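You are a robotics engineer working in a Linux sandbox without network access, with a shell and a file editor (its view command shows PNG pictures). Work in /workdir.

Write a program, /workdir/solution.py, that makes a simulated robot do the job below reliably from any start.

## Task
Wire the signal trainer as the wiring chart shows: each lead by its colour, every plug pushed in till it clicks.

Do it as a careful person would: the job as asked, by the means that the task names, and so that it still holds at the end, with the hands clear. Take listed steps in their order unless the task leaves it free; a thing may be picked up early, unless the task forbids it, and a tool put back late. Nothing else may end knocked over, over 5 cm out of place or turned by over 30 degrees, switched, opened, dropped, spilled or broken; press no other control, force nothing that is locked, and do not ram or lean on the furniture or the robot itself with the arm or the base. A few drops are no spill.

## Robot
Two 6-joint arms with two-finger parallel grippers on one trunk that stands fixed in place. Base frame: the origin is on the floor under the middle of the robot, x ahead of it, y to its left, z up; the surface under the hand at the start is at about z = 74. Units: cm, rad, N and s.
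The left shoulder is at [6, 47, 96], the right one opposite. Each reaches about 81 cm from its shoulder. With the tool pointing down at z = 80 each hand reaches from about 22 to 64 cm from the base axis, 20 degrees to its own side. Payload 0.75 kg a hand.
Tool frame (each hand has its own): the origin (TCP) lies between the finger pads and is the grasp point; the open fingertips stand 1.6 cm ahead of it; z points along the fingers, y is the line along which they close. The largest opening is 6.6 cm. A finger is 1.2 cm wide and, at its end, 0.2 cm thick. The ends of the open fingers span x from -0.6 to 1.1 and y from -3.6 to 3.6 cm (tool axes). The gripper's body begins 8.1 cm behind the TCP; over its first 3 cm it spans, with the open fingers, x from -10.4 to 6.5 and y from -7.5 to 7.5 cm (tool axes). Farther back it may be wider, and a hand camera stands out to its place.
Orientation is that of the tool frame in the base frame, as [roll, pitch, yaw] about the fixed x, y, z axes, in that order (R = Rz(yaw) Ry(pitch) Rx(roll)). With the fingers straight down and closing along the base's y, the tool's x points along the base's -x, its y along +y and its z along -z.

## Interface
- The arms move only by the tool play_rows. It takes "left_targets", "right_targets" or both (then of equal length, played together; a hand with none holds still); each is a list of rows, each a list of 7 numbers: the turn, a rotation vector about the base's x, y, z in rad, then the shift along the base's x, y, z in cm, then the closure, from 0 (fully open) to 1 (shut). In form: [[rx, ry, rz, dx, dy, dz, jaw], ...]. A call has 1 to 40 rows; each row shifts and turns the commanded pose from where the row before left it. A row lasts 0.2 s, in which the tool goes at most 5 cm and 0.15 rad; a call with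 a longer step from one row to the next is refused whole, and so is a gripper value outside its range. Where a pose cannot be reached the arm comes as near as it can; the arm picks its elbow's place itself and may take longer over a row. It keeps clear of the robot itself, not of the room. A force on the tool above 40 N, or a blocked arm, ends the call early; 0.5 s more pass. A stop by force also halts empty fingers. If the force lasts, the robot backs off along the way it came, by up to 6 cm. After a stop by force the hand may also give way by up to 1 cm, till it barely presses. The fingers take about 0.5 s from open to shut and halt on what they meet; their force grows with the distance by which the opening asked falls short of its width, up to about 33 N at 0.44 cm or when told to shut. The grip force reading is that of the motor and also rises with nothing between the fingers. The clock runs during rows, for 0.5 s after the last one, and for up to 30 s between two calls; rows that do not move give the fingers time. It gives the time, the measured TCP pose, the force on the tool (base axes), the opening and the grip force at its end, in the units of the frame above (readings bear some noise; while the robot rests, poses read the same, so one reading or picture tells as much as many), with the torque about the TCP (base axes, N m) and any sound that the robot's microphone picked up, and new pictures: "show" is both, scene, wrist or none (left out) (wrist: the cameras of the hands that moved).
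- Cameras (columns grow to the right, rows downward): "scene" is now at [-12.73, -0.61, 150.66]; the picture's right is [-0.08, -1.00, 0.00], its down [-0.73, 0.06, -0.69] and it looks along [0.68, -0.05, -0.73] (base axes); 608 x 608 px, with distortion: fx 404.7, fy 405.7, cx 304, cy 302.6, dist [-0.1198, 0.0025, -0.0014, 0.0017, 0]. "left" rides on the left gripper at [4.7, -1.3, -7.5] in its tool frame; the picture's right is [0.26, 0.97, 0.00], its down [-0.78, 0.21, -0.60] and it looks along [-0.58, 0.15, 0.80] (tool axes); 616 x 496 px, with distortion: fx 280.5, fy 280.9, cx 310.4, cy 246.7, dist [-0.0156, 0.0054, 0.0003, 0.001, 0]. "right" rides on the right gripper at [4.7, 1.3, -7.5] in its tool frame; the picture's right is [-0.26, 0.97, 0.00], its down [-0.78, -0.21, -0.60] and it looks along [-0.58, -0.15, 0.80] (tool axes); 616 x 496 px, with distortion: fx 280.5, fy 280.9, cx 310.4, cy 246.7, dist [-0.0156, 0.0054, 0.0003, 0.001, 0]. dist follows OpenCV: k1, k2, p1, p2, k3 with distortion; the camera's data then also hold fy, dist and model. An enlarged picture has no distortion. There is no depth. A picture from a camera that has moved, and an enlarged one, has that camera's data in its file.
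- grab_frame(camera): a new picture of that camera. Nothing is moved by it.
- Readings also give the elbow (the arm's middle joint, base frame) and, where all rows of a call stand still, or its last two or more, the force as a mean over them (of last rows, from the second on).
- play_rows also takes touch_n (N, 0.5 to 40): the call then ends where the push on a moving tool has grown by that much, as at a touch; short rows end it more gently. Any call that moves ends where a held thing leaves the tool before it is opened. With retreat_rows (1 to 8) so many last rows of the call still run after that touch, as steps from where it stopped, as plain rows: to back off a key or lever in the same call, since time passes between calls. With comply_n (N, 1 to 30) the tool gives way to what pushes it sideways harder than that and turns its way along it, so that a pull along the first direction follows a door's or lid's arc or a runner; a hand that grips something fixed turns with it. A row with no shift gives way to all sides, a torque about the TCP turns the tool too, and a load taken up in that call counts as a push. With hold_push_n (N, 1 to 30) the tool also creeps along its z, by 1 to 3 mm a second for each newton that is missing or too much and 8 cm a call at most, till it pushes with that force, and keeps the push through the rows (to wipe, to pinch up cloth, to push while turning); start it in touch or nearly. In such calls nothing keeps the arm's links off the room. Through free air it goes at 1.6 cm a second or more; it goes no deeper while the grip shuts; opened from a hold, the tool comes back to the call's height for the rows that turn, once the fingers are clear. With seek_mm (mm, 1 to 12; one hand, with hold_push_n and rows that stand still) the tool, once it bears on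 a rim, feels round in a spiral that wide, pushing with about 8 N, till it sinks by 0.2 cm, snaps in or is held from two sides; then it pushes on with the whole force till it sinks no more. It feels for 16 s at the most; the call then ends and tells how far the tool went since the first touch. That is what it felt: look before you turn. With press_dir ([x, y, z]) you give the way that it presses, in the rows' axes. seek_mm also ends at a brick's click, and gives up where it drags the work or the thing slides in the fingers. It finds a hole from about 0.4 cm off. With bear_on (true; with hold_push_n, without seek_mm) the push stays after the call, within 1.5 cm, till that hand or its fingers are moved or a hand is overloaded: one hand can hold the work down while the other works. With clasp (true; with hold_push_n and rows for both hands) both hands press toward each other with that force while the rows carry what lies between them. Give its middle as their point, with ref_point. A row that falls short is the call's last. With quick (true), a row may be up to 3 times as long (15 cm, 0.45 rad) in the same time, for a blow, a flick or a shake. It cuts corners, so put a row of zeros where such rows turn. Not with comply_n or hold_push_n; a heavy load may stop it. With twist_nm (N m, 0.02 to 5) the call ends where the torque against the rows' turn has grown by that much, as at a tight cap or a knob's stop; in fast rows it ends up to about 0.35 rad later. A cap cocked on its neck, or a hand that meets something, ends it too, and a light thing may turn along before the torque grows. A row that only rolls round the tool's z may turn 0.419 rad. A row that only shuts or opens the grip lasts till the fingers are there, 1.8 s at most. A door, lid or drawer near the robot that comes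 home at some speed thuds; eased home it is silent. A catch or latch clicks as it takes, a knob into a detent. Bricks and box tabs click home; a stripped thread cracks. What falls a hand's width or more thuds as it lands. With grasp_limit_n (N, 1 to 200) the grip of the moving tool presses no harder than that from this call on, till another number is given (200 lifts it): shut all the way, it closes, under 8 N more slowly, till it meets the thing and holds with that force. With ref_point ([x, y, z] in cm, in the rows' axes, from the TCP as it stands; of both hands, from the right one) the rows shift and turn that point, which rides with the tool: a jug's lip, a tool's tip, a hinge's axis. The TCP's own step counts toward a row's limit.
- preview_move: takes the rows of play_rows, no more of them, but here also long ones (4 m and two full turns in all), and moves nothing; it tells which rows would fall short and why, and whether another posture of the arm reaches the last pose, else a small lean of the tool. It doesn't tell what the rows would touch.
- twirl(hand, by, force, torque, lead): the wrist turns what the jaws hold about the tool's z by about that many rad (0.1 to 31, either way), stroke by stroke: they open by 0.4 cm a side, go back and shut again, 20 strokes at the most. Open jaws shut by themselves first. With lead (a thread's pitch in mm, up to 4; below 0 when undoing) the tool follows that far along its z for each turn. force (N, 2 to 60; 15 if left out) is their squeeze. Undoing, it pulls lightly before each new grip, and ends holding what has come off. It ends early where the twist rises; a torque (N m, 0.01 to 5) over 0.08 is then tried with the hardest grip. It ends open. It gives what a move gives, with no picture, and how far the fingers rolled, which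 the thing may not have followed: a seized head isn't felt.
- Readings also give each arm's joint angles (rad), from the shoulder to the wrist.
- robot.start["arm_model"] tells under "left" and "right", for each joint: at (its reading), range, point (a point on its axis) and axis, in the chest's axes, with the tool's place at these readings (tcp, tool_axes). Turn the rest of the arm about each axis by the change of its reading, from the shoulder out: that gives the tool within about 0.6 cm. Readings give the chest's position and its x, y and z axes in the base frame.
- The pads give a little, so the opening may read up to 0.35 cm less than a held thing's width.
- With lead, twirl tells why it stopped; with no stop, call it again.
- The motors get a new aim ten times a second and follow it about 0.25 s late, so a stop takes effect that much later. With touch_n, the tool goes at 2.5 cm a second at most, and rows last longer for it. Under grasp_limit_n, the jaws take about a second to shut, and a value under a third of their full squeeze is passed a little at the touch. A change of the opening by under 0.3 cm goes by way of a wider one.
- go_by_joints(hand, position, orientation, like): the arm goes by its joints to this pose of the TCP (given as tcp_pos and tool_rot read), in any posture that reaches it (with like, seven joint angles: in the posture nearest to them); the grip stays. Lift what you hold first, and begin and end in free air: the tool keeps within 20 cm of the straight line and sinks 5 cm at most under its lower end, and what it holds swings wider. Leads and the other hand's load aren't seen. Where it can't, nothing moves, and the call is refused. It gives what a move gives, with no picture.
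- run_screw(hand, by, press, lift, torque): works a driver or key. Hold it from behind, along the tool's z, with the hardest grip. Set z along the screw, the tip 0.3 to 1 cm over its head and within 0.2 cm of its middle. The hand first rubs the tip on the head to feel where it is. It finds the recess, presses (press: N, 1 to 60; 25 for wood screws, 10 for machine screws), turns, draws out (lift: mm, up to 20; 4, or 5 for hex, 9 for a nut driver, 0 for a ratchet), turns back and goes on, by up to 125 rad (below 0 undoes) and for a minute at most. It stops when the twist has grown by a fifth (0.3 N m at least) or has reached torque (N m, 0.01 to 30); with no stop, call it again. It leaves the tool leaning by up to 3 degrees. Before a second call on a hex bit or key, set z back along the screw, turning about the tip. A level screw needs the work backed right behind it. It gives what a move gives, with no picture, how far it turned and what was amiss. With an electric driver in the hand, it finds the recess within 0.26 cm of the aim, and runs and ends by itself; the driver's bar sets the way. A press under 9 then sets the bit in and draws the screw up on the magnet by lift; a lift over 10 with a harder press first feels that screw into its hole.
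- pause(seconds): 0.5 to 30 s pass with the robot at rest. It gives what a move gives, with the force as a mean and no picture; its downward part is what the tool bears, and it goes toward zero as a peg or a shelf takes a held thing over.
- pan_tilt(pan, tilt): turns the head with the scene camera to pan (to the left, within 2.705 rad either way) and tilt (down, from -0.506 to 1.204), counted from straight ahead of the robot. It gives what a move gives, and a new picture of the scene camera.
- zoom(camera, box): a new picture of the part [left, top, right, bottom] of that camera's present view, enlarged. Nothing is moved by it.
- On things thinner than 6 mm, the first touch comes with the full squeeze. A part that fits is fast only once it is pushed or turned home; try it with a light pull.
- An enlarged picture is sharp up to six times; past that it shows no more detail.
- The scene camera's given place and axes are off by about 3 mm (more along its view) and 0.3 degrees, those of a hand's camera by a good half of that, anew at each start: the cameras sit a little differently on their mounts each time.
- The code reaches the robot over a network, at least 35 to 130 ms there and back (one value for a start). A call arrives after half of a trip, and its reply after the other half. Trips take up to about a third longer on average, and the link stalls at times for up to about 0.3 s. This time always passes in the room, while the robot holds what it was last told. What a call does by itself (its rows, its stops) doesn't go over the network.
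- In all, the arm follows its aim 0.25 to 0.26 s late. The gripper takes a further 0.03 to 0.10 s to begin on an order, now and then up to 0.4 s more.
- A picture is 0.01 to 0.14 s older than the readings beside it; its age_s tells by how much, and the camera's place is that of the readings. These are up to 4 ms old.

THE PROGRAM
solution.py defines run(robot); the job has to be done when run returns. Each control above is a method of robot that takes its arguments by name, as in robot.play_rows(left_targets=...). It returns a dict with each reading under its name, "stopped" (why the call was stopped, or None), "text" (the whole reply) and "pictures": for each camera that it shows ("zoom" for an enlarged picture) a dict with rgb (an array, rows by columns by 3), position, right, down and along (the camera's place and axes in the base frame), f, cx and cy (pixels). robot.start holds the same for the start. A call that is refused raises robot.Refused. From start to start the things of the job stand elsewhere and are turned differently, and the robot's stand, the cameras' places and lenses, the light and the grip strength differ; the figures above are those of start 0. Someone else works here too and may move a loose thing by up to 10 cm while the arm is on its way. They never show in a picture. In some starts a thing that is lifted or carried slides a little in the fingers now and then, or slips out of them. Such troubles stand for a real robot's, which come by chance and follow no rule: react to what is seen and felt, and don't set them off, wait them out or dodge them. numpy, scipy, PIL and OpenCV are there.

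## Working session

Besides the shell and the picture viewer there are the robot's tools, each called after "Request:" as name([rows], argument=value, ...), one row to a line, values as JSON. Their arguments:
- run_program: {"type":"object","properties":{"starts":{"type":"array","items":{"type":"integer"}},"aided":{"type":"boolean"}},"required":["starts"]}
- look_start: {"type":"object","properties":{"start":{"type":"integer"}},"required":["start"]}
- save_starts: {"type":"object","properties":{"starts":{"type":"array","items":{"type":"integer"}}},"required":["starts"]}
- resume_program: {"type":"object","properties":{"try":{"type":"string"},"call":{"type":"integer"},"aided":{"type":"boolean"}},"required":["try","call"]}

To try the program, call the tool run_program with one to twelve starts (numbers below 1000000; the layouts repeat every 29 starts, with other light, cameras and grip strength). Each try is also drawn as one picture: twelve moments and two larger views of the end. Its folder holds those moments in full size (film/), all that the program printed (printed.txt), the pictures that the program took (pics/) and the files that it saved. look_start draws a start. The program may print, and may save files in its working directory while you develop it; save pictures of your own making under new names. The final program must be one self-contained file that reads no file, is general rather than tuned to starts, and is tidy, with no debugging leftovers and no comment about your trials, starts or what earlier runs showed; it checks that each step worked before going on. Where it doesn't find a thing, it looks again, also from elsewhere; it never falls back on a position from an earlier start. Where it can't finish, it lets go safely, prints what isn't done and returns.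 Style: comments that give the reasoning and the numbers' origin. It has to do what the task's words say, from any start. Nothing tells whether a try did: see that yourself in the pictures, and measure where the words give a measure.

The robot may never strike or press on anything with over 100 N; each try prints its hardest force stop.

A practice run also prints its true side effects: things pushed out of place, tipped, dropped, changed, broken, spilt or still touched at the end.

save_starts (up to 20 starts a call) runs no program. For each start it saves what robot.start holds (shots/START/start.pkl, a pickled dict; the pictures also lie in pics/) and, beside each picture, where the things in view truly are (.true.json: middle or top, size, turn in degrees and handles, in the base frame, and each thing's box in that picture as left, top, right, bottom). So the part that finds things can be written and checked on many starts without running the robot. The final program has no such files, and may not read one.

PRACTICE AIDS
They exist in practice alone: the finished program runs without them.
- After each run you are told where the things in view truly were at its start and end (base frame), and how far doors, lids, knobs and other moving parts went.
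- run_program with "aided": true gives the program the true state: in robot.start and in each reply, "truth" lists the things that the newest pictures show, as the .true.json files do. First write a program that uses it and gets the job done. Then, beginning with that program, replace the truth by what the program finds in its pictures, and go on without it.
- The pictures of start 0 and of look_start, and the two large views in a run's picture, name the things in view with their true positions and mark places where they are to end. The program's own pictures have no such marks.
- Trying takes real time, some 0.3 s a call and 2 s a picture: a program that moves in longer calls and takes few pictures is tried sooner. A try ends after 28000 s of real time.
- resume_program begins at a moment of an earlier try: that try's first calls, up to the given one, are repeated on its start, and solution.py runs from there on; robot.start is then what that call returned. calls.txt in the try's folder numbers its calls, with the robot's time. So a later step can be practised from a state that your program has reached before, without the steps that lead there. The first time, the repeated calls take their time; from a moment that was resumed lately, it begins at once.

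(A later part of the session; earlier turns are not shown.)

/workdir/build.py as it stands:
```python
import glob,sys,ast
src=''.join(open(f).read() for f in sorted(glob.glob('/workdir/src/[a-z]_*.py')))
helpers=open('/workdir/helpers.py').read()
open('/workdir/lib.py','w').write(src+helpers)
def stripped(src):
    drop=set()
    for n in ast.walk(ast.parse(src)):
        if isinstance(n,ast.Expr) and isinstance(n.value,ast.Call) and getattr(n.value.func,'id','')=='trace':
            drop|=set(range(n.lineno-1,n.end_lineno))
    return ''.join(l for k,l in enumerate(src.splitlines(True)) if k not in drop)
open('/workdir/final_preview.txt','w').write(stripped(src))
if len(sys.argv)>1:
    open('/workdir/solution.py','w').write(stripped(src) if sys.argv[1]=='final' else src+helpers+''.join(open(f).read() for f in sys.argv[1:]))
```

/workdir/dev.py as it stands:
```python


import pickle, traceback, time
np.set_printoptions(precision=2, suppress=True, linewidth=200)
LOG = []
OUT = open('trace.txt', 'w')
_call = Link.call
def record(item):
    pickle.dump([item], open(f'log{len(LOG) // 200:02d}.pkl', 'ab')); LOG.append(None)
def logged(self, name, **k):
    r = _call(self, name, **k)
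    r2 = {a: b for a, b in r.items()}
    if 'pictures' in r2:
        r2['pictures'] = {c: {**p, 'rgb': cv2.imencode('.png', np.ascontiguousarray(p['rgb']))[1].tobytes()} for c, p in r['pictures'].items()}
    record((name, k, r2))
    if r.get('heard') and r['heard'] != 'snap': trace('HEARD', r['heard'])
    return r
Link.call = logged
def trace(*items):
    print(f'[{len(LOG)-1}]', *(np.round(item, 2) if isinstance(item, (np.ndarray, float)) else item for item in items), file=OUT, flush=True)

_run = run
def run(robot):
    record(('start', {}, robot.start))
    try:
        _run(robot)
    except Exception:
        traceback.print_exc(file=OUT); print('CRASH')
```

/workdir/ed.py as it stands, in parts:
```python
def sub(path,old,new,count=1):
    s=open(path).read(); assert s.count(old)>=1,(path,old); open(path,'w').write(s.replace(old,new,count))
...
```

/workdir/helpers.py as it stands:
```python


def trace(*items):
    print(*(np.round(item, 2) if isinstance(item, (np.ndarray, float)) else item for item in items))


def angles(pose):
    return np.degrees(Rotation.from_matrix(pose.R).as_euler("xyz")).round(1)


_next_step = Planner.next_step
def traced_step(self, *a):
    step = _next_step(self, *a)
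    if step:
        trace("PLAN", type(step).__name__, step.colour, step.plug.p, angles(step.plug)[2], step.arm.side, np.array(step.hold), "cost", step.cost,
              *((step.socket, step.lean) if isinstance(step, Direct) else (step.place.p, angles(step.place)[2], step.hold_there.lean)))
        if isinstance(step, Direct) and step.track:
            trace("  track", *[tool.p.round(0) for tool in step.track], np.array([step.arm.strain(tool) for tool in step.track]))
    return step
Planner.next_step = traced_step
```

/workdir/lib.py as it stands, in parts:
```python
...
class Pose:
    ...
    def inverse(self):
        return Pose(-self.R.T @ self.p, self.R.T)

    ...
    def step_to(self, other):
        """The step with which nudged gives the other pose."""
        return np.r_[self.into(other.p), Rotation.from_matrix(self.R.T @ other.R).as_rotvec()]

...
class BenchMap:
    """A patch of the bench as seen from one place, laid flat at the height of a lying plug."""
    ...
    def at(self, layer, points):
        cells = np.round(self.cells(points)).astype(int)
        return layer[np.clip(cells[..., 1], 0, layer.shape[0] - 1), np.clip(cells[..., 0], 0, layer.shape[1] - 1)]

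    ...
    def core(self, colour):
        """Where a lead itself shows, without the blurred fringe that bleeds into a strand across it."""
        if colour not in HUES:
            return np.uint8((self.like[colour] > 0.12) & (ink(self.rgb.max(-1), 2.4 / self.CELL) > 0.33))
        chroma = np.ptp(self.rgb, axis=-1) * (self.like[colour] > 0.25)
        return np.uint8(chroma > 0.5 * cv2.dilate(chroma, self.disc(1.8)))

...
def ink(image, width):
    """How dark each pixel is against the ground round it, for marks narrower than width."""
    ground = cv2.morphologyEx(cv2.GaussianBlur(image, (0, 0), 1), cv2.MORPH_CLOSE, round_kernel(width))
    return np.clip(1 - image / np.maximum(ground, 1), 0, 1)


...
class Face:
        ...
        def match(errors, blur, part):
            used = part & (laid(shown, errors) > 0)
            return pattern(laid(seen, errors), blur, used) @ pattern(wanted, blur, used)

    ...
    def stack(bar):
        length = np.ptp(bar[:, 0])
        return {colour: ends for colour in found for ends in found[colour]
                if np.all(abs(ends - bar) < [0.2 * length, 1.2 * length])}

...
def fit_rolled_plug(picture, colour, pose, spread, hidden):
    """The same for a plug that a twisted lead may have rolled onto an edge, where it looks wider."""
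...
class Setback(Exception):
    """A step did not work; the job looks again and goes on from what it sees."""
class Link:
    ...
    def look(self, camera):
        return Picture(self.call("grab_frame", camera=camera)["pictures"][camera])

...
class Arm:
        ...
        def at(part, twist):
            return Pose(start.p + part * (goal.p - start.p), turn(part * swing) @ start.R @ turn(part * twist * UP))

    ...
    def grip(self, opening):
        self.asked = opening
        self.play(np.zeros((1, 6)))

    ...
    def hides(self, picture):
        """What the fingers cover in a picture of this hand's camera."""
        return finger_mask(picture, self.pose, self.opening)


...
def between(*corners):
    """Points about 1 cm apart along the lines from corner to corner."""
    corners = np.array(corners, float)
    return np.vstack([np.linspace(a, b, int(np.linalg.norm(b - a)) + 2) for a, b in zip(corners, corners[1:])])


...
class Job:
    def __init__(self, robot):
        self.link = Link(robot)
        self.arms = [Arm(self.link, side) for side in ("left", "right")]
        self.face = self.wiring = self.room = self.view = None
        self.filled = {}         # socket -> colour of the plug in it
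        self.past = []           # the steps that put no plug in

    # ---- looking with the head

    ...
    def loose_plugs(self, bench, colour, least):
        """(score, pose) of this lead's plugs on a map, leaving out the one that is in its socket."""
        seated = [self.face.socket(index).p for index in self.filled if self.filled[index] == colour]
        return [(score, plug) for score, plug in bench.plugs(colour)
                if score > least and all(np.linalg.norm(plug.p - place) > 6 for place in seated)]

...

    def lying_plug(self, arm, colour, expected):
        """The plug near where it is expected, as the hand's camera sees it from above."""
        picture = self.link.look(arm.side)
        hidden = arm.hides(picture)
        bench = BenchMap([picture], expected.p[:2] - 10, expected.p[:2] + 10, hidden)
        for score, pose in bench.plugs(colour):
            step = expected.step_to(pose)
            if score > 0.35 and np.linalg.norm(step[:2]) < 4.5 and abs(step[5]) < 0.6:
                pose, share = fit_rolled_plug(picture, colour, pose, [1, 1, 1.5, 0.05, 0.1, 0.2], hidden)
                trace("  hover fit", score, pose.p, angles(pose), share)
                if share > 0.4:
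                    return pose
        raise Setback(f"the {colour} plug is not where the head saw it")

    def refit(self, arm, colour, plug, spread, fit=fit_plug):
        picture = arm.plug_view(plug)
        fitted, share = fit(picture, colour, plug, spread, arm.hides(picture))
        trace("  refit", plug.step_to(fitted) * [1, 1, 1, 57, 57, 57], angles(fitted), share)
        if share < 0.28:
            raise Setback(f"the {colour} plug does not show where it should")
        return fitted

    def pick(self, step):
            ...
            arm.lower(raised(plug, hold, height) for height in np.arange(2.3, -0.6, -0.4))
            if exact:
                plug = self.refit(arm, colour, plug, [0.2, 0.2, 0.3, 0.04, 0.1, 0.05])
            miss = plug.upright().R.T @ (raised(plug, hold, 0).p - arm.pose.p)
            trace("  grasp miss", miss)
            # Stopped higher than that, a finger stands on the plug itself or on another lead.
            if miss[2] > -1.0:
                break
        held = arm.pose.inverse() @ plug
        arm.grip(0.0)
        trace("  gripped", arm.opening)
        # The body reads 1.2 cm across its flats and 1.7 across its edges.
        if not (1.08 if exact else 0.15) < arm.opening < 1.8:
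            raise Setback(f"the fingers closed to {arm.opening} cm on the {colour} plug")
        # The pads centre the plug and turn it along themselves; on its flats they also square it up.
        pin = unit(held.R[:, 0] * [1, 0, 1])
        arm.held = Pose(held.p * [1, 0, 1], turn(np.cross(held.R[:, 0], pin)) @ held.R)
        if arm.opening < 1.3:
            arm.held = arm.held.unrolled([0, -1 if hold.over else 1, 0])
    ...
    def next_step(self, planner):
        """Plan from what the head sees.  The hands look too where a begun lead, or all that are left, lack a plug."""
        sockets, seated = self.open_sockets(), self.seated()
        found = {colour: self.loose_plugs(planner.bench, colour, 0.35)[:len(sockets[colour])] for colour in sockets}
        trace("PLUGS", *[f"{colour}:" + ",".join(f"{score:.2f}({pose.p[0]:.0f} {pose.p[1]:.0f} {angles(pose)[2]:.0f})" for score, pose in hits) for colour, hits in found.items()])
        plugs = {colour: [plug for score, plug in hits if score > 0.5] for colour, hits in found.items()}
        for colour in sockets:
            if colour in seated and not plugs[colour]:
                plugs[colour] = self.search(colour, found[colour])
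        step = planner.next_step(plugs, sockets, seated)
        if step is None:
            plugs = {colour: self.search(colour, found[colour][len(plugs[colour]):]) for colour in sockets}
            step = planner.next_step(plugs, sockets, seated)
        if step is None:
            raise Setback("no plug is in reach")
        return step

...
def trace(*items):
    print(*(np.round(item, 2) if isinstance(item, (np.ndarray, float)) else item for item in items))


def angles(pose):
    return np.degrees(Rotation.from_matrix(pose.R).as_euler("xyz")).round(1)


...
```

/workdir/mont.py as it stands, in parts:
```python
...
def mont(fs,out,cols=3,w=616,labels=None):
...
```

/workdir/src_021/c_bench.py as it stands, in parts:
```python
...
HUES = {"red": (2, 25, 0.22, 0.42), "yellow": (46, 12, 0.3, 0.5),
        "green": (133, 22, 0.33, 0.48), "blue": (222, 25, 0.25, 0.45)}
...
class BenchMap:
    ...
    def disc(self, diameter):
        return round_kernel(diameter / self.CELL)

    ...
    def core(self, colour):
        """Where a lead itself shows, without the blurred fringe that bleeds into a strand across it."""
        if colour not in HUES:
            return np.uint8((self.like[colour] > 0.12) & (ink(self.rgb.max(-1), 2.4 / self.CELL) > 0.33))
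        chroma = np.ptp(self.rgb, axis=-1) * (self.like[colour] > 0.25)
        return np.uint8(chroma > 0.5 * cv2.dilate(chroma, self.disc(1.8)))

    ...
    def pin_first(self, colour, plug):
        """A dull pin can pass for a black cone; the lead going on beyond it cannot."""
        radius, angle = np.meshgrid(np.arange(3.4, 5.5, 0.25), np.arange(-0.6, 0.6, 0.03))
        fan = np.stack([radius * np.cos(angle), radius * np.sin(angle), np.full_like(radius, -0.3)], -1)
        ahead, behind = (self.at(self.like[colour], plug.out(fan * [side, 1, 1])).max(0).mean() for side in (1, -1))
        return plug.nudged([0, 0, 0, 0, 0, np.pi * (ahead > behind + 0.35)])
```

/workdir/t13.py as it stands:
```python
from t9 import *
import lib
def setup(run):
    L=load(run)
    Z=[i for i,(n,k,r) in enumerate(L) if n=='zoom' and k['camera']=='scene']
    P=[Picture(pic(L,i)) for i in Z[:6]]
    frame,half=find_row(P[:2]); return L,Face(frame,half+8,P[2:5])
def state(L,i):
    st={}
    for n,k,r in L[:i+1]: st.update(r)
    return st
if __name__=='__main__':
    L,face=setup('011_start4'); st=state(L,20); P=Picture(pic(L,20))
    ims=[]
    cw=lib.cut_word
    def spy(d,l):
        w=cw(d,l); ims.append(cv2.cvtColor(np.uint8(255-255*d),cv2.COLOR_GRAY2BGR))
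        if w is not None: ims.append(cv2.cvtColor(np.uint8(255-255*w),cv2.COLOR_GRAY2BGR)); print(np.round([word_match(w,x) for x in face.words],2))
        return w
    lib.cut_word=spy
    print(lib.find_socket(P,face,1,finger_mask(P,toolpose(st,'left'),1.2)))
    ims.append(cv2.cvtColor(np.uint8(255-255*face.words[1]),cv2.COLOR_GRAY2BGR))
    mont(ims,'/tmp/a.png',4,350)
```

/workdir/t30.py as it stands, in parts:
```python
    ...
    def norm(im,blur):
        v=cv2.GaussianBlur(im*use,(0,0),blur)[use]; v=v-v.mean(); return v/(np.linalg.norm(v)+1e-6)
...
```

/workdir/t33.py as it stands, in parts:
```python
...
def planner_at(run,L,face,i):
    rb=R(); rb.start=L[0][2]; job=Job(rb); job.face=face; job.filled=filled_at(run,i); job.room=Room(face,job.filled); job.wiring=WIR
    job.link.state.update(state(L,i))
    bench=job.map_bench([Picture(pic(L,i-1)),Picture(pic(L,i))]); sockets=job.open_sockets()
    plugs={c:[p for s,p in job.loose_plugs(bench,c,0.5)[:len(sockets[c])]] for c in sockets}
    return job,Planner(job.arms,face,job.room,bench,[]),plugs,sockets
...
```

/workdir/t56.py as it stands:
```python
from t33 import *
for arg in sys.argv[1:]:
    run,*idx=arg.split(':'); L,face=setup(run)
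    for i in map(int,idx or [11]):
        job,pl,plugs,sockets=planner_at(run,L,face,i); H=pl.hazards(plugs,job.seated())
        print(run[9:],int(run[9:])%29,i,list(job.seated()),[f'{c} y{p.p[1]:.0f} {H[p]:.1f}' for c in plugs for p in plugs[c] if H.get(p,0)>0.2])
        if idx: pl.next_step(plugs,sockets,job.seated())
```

View /tmp/a.png

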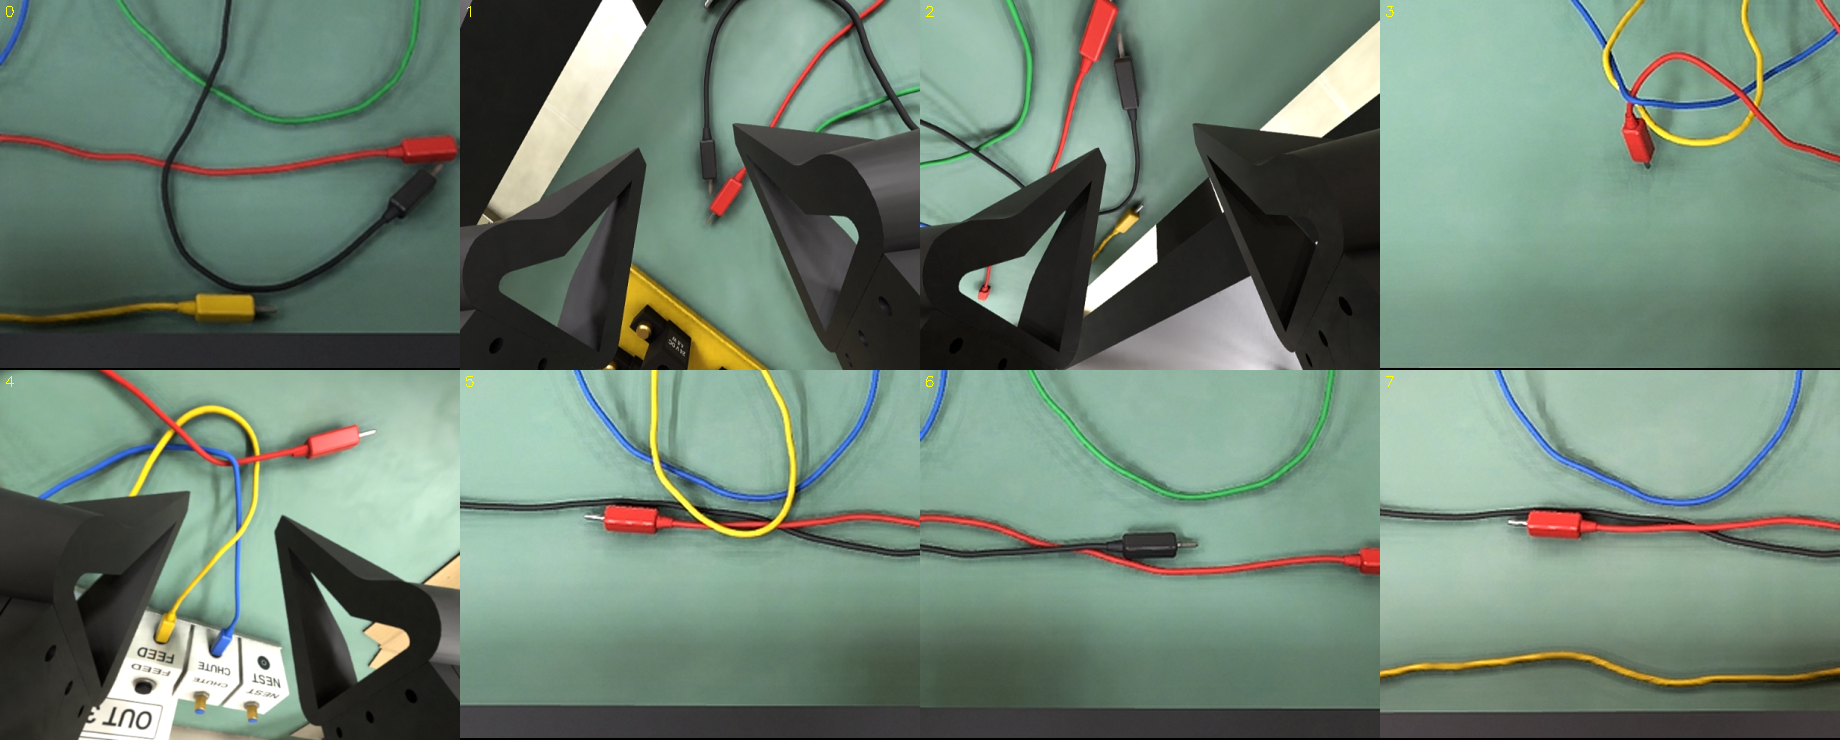

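```bash
cd /workdir && cat > t57.py <<'E'
from t33 import *
import glob,pickle
from multiprocessing import Pool
def one(run):
    try: L,face=setup(run)
    except Exception: return []
    out=[]; lines=open(f'runs/{run}/trace.txt').read().splitlines()
    for n,l in enumerate(lines):
        if 'PLAN' in l and ' black ' in l:
            i=int(re.match(r'\[(\d+)',l)[1])
            if L[i][0]!='zoom' or L[i][1]['camera']!='scene': continue
            job,pl,plugs,sockets=planner_at(run,L,face,i); b=pl.bench
            for plug in plugs['black']:
                radius, angle = np.meshgrid(np.arange(3.4, 5.5, 0.25), np.arange(-0.6, 0.6, 0.03))
                fan = np.stack([radius * np.cos(angle), radius * np.sin(angle), np.full_like(radius, -0.3)], -1)
                f=lambda layer:[round(float(b.at(layer, plug.out(fan * [side, 1, 1])).max(0).mean()),2) for side in (1, -1)]
                g=plug.out(np.stack([*np.meshgrid(np.arange(-7,7,0.1),np.arange(-3,3,0.1)),np.zeros((60,140))],-1))
                out.append((run,i,f(b.like['black']),f(b.core('black')),np.uint8(np.clip(b.at(b.rgb,g)*1.3,0,255)),b.at(b.like['black'],g),b.at(b.core('black'),g)))
    return out
if __name__=='__main__':
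    R=sum(Pool(2).map(one,[r[5:] for r in sorted(glob.glob('runs/01[89]_*')+glob.glob('runs/02[01]_*'))],chunksize=1),[])
    pickle.dump(R,open('/tmp/dir.pkl','wb')); print(len(R))
    R.sort(key=lambda r:r[2][1]-r[2][0]); from mont import mont
    for r in R[:20]: print(r[0][9:],r[1],r[2],r[3])
    mont([np.ascontiguousarray(np.vstack([r[4][...,::-1],np.dstack([np.uint8(r[5]*255)]*2+[np.uint8(r[6]*255)])])) for r in R[:20]],'/tmp/a.png',7,250,[f'{r[0][9:]}:{r[1]}' for r in R[:20]])
E
time python3 t57.py
```

```text
144
79 267 [0.88, 0.78] [0.89, 1.0]
49 410 [1.0, 0.95] [0.0, 1.0]
130 267 [0.86, 0.85] [1.0, 0.67]
48 252 [0.93, 0.93] [0.89, 1.0]
53 278 [1.0, 1.0] [0.0, 1.0]
117 264 [0.76, 0.85] [0.78, 1.0]
107 357 [0.89, 1.0] [0.67, 1.0]
130 253 [0.81, 0.97] [0.89, 0.56]
130 281 [0.81, 0.97] [1.0, 0.78]
130 246 [0.75, 0.97] [1.0, 0.67]
117 291 [0.0, 0.23] [0.0, 0.56]
130 239 [0.74, 0.99] [0.89, 0.78]
130 260 [0.67, 0.95] [1.0, 0.78]
105 454 [0.0, 0.31] [0.0, 0.56]
130 274 [0.69, 1.0] [0.89, 0.78]
124 428 [0.0, 0.37] [0.0, 0.89]
117 214 [0.0, 0.4] [0.0, 0.44]
130 405 [0.0, 0.43] [0.0, 1.0]
130 194 [0.0, 0.48] [0.0, 0.56]
103 176 [0.33, 0.86] [0.78, 0.56]
real	3m35.093s
user	6m43.733s
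sys	0m3.289s
```

View /tmp/a.png

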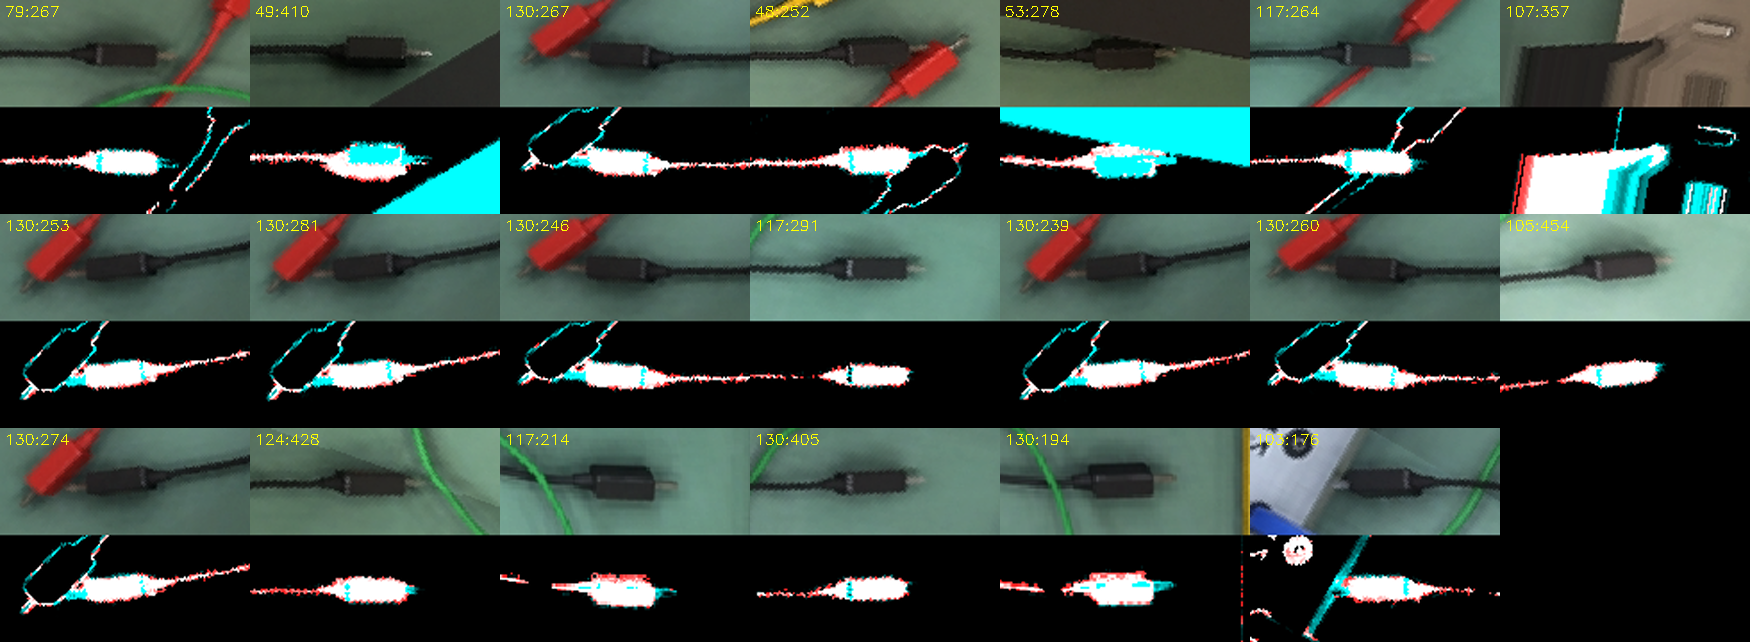

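```bash
cd /workdir && python3 - <<'E'
from ed import *
sub('src/c_bench.py','''        if colour not in HUES:
            return np.uint8((self.like[colour] > 0.12) & (ink(self.rgb.max(-1), 2.4 / self.CELL) > 0.33))
''','''        if colour not in HUES:      # red blurred into the bench's green is grey, and would pass for black
            fringe = cv2.dilate(self.like["red"], self.disc(0.3)) > 0.1
            return np.uint8((self.like[colour] > 0.12) & (ink(self.rgb.max(-1), 2.4 / self.CELL) > 0.33) & ~fringe)
''')
sub('src/c_bench.py','''        ahead, behind = (self.at(self.like[colour], plug.out(fan * [side, 1, 1])).max(0).mean() for side in (1, -1))
''','''        lead = self.core(colour) * self.known
        ahead, behind = (self.at(lead, plug.out(fan * [side, 1, 1])).max(0).mean() for side in (1, -1))
''')
s=open('t57.py').read().replace("f(b.core('black'))","f(b.core('black')*b.known)").replace("r[2][1]-r[2][0]","r[3][1]-r[3][0]").replace('R[:20]','R[:14]')
open('t57.py','w').write(s)
E
python3 build.py; python3 t46.py 65 84 8| tr '|' '\n' | tr -d "'" | paste -sd'|'; cp /tmp/a.png /tmp/b.png; python3 t57.py
```

```text
1 1 [black] | 10 10 [green] | 11 11 [green, black] | 12 12 [blue] | 14 14 [black] | 16 16 [red] | 18 18 [] | 6 6 [yellow] | 8 8 [yellow, black] | 9 9 [blue] | 44 15 [yellow, green] | 45 16 [red, green] | 46 17 [] | 48 19 [] | 49 20 [yellow, black] | 51 22 [red] | 52 23 [] | 53 24 [] | 54 25 [yellow] | 58 0 [green] | 60 2 [] | 61 3 [] | 62 4 [red, green] | 63 5 [green] | 65 7 [red, black] | 71 13 [] | 79 21 [red] | 84 26 [yellow, green, black] | 85 27 [red] | 101 14 [black] | 102 15 [yellow, green] | 103 16 [red, green] | 104 17 [] | 105 18 [] | 106 19 [] | 107 20 [yellow, black] | 115 28 [blue] | 
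144
48 252 [0.93, 0.93] [0.56, 1.0]
45 156 [0.0, 0.99] [0.0, 0.44]
117 214 [0.0, 0.4] [0.0, 0.44]
105 454 [0.0, 0.31] [0.0, 0.56]
117 291 [0.0, 0.23] [0.0, 0.56]
130 194 [0.0, 0.48] [0.0, 0.56]
130 239 [0.99, 0.74] [0.33, 0.89]
130 260 [0.95, 0.67] [0.33, 1.0]
130 267 [0.85, 0.86] [0.33, 1.0]
49 410 [0.0, 0.67] [0.0, 0.67]
130 274 [1.0, 0.69] [0.22, 0.89]
44 488 [0.0, 0.7] [0.0, 0.78]
85 305 [0.12, 0.99] [0.22, 1.0]
103 176 [0.86, 0.33] [0.0, 0.78]
```

View /tmp/b.png

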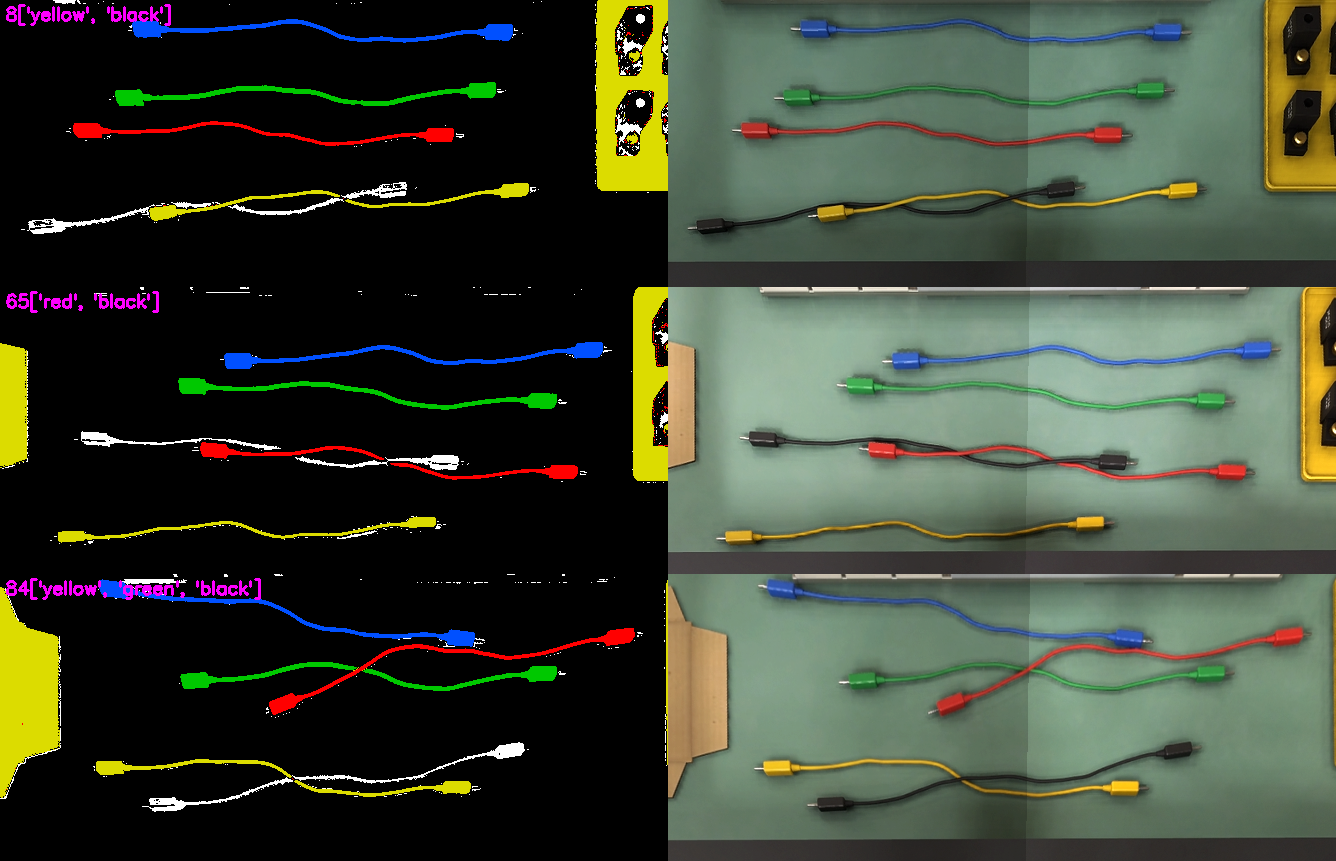

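View /tmp/a.png

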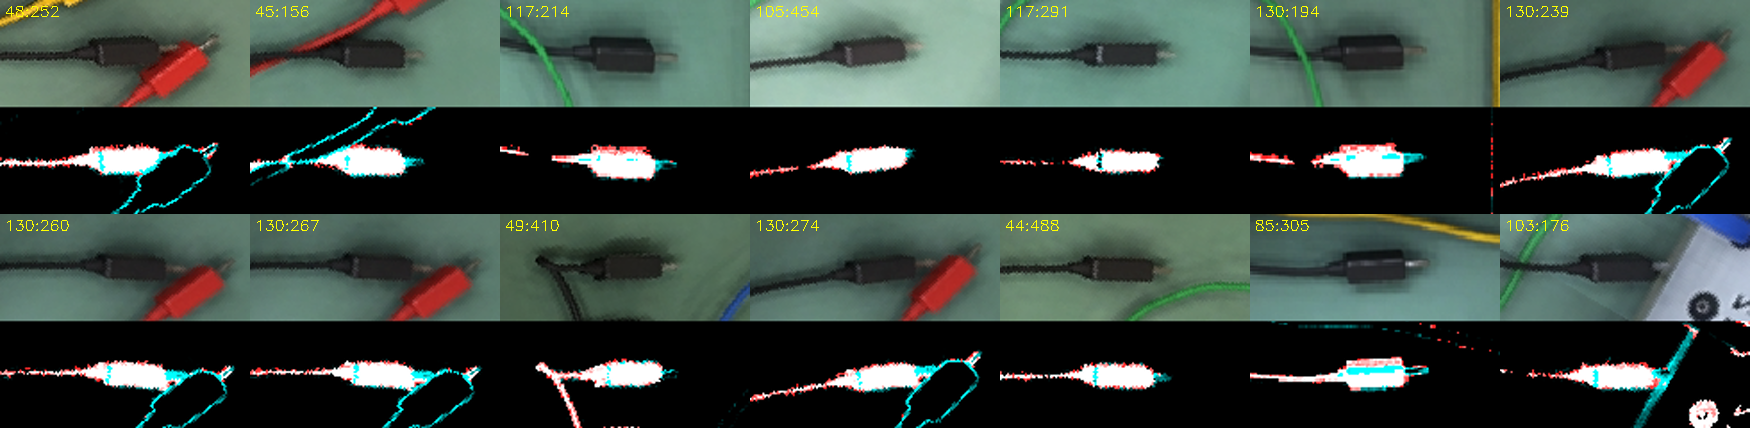

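```bash
cd /workdir && python3 - <<'E'
from ed import *
between('src/h_job.py','    def lying_plug(self','    def refit(self','''    def lying_plug(self, arm, colour, expected):
        """The plug near where it is expected, as the hand's camera sees it from above."""
        picture = self.link.look(arm.side)
        hidden = arm.hides(picture)
        bench = BenchMap([picture], expected.p[:2] - 10, expected.p[:2] + 10, hidden)
        self.sighted = {}
        for _, lying in self.loose_plugs(bench, colour, 0.35):
            pose, share = fit_rolled_plug(picture, colour, lying, [1, 1, 1.5, 0.05, 0.1, 0.2], hidden)
            trace("  hover fit", pose.p, angles(pose), share)
            step = expected.step_to(lying)
            if share > 0.4 and np.linalg.norm(step[:2]) < 4.5 and abs(step[5]) < 0.6:
                return pose
            if share > 0.6:
                self.sighted.setdefault(colour, lying)
        raise Setback(f"the {colour} plug does not lie as it was seen")

''')
sub('src/h_job.py','''        self.past = []           # the steps that put no plug in
''','''        self.past = []           # the steps that put no plug in
        self.sighted = {}        # colour -> a plug that a hand has just found lying otherwise than planned
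''')
sub('src/h_job.py','''        held = arm.pose.inverse() @ plug
        arm.grip(0.0)
''','''        held, self.sighted = arm.pose.inverse() @ plug, {}
        arm.grip(0.0)
''')
sub('src/h_job.py','''        found = {colour: self.loose_plugs(planner.bench, colour, 0.35)[:len(sockets[colour])] for colour in sockets}
''','''        found = {colour: self.loose_plugs(planner.bench, colour, 0.35) for colour in sockets}
        for colour, seen in self.sighted.items():      # the hand saw it from far nearer
            found[colour] = [(1, seen)] + [hit for hit in found[colour] if np.linalg.norm(hit[1].p - seen.p) > 5]
        found = {colour: hits[:len(sockets[colour])] for colour, hits in found.items()}
''')
E
python3 build.py; python3 undef.py lib.py; python3 t56.py  021_start123:11:277 019_start65:11:198 021_start136 021_start124 021_start142:11:266 2>&1 | grep -v track
```

```text
undefined {}
unused []
long lines [(1121, 135), (1181, 132), (1197, 132), (1613, 136), (1693, 179), (1761, 145), (1762, 135)]
123 7 11 [] ['red y16 6.9', 'red y-27 24.8', 'black y31 24.6', 'black y-12 7.8']
PLAN Direct blue [46.12 13.38 74.65] 90.0 left [1.   0.49 0.35 0.   0.  ] cost 2.92 5 0.35
123 7 277 ['blue', 'green', 'yellow'] ['red y-27 25.6', 'red y16 16.0', 'black y31 26.1', 'black y-12 7.9']
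PLAN Relay black [ 33.12 -12.25  74.65] -80.0 right [1.  0.  0.  0.9 0. ] cost 3.78 [ 43.58 -16.03  74.65] -34.5 0.0
65 7 11 [] ['red y-27 24.8', 'red y16 6.9', 'black y31 24.6', 'black y-13 7.6']
PLAN Direct blue [45.75 13.12 74.65] 90.0 left [1.   0.49 0.35 0.   0.  ] cost 3.04 5 0.35
65 7 198 ['blue', 'green'] ['red y-27 24.9', 'red y16 6.8', 'black y31 30.1', 'black y-12 7.6']
PLAN Direct red [34.5  16.12 74.65] 90.0 left [1.   0.49 0.   0.   0.  ] cost 0.97 4 0.26
136 20 11 [] ['yellow y-22 6.4', 'yellow y20 27.4', 'black y34 5.6', 'black y-9 33.2']
124 8 11 [] ['yellow y-21 24.9', 'yellow y23 6.8', 'black y38 27.2', 'black y-6 6.9']
142 26 11 [] ['yellow y-15 25.0', 'yellow y28 24.8', 'green y-26 24.8', 'green y18 25.0']
PLAN Relay blue [53.62 27.62 74.65] 80.0 left [1.   0.   0.35 0.9  0.  ] cost 7.05 [43.68 24.3  74.65] 33.8 0.0
Traceback (most recent call last):
  File "/workdir/t56.py", line 5, in <module>
    job,pl,plugs,sockets=planner_at(run,L,face,i); H=pl.hazards(plugs,job.seated())
                         ~~~~~~~~~~^^^^^^^^^^^^^^
  File "/workdir/t33.py", line 14, in planner_at
    bench=job.map_bench([Picture(pic(L,i-1)),Picture(pic(L,i))]); sockets=job.open_sockets()
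                                 ~~~^^^^^^^
  File "/workdir/v.py", line 13, in pic
    P=L[i][2]['pictures']; p=dict(P[c] if c else list(P.values())[0])
                                                 ~~~~~~~~~~~~~~~~^^^
IndexError: list index out of range
```

```bash
cd /workdir && cp -r src src_024 && python3 build.py dev.py && python3 undef.py solution.py | head -2
```

```text
undefined {}
unused ['time']
```

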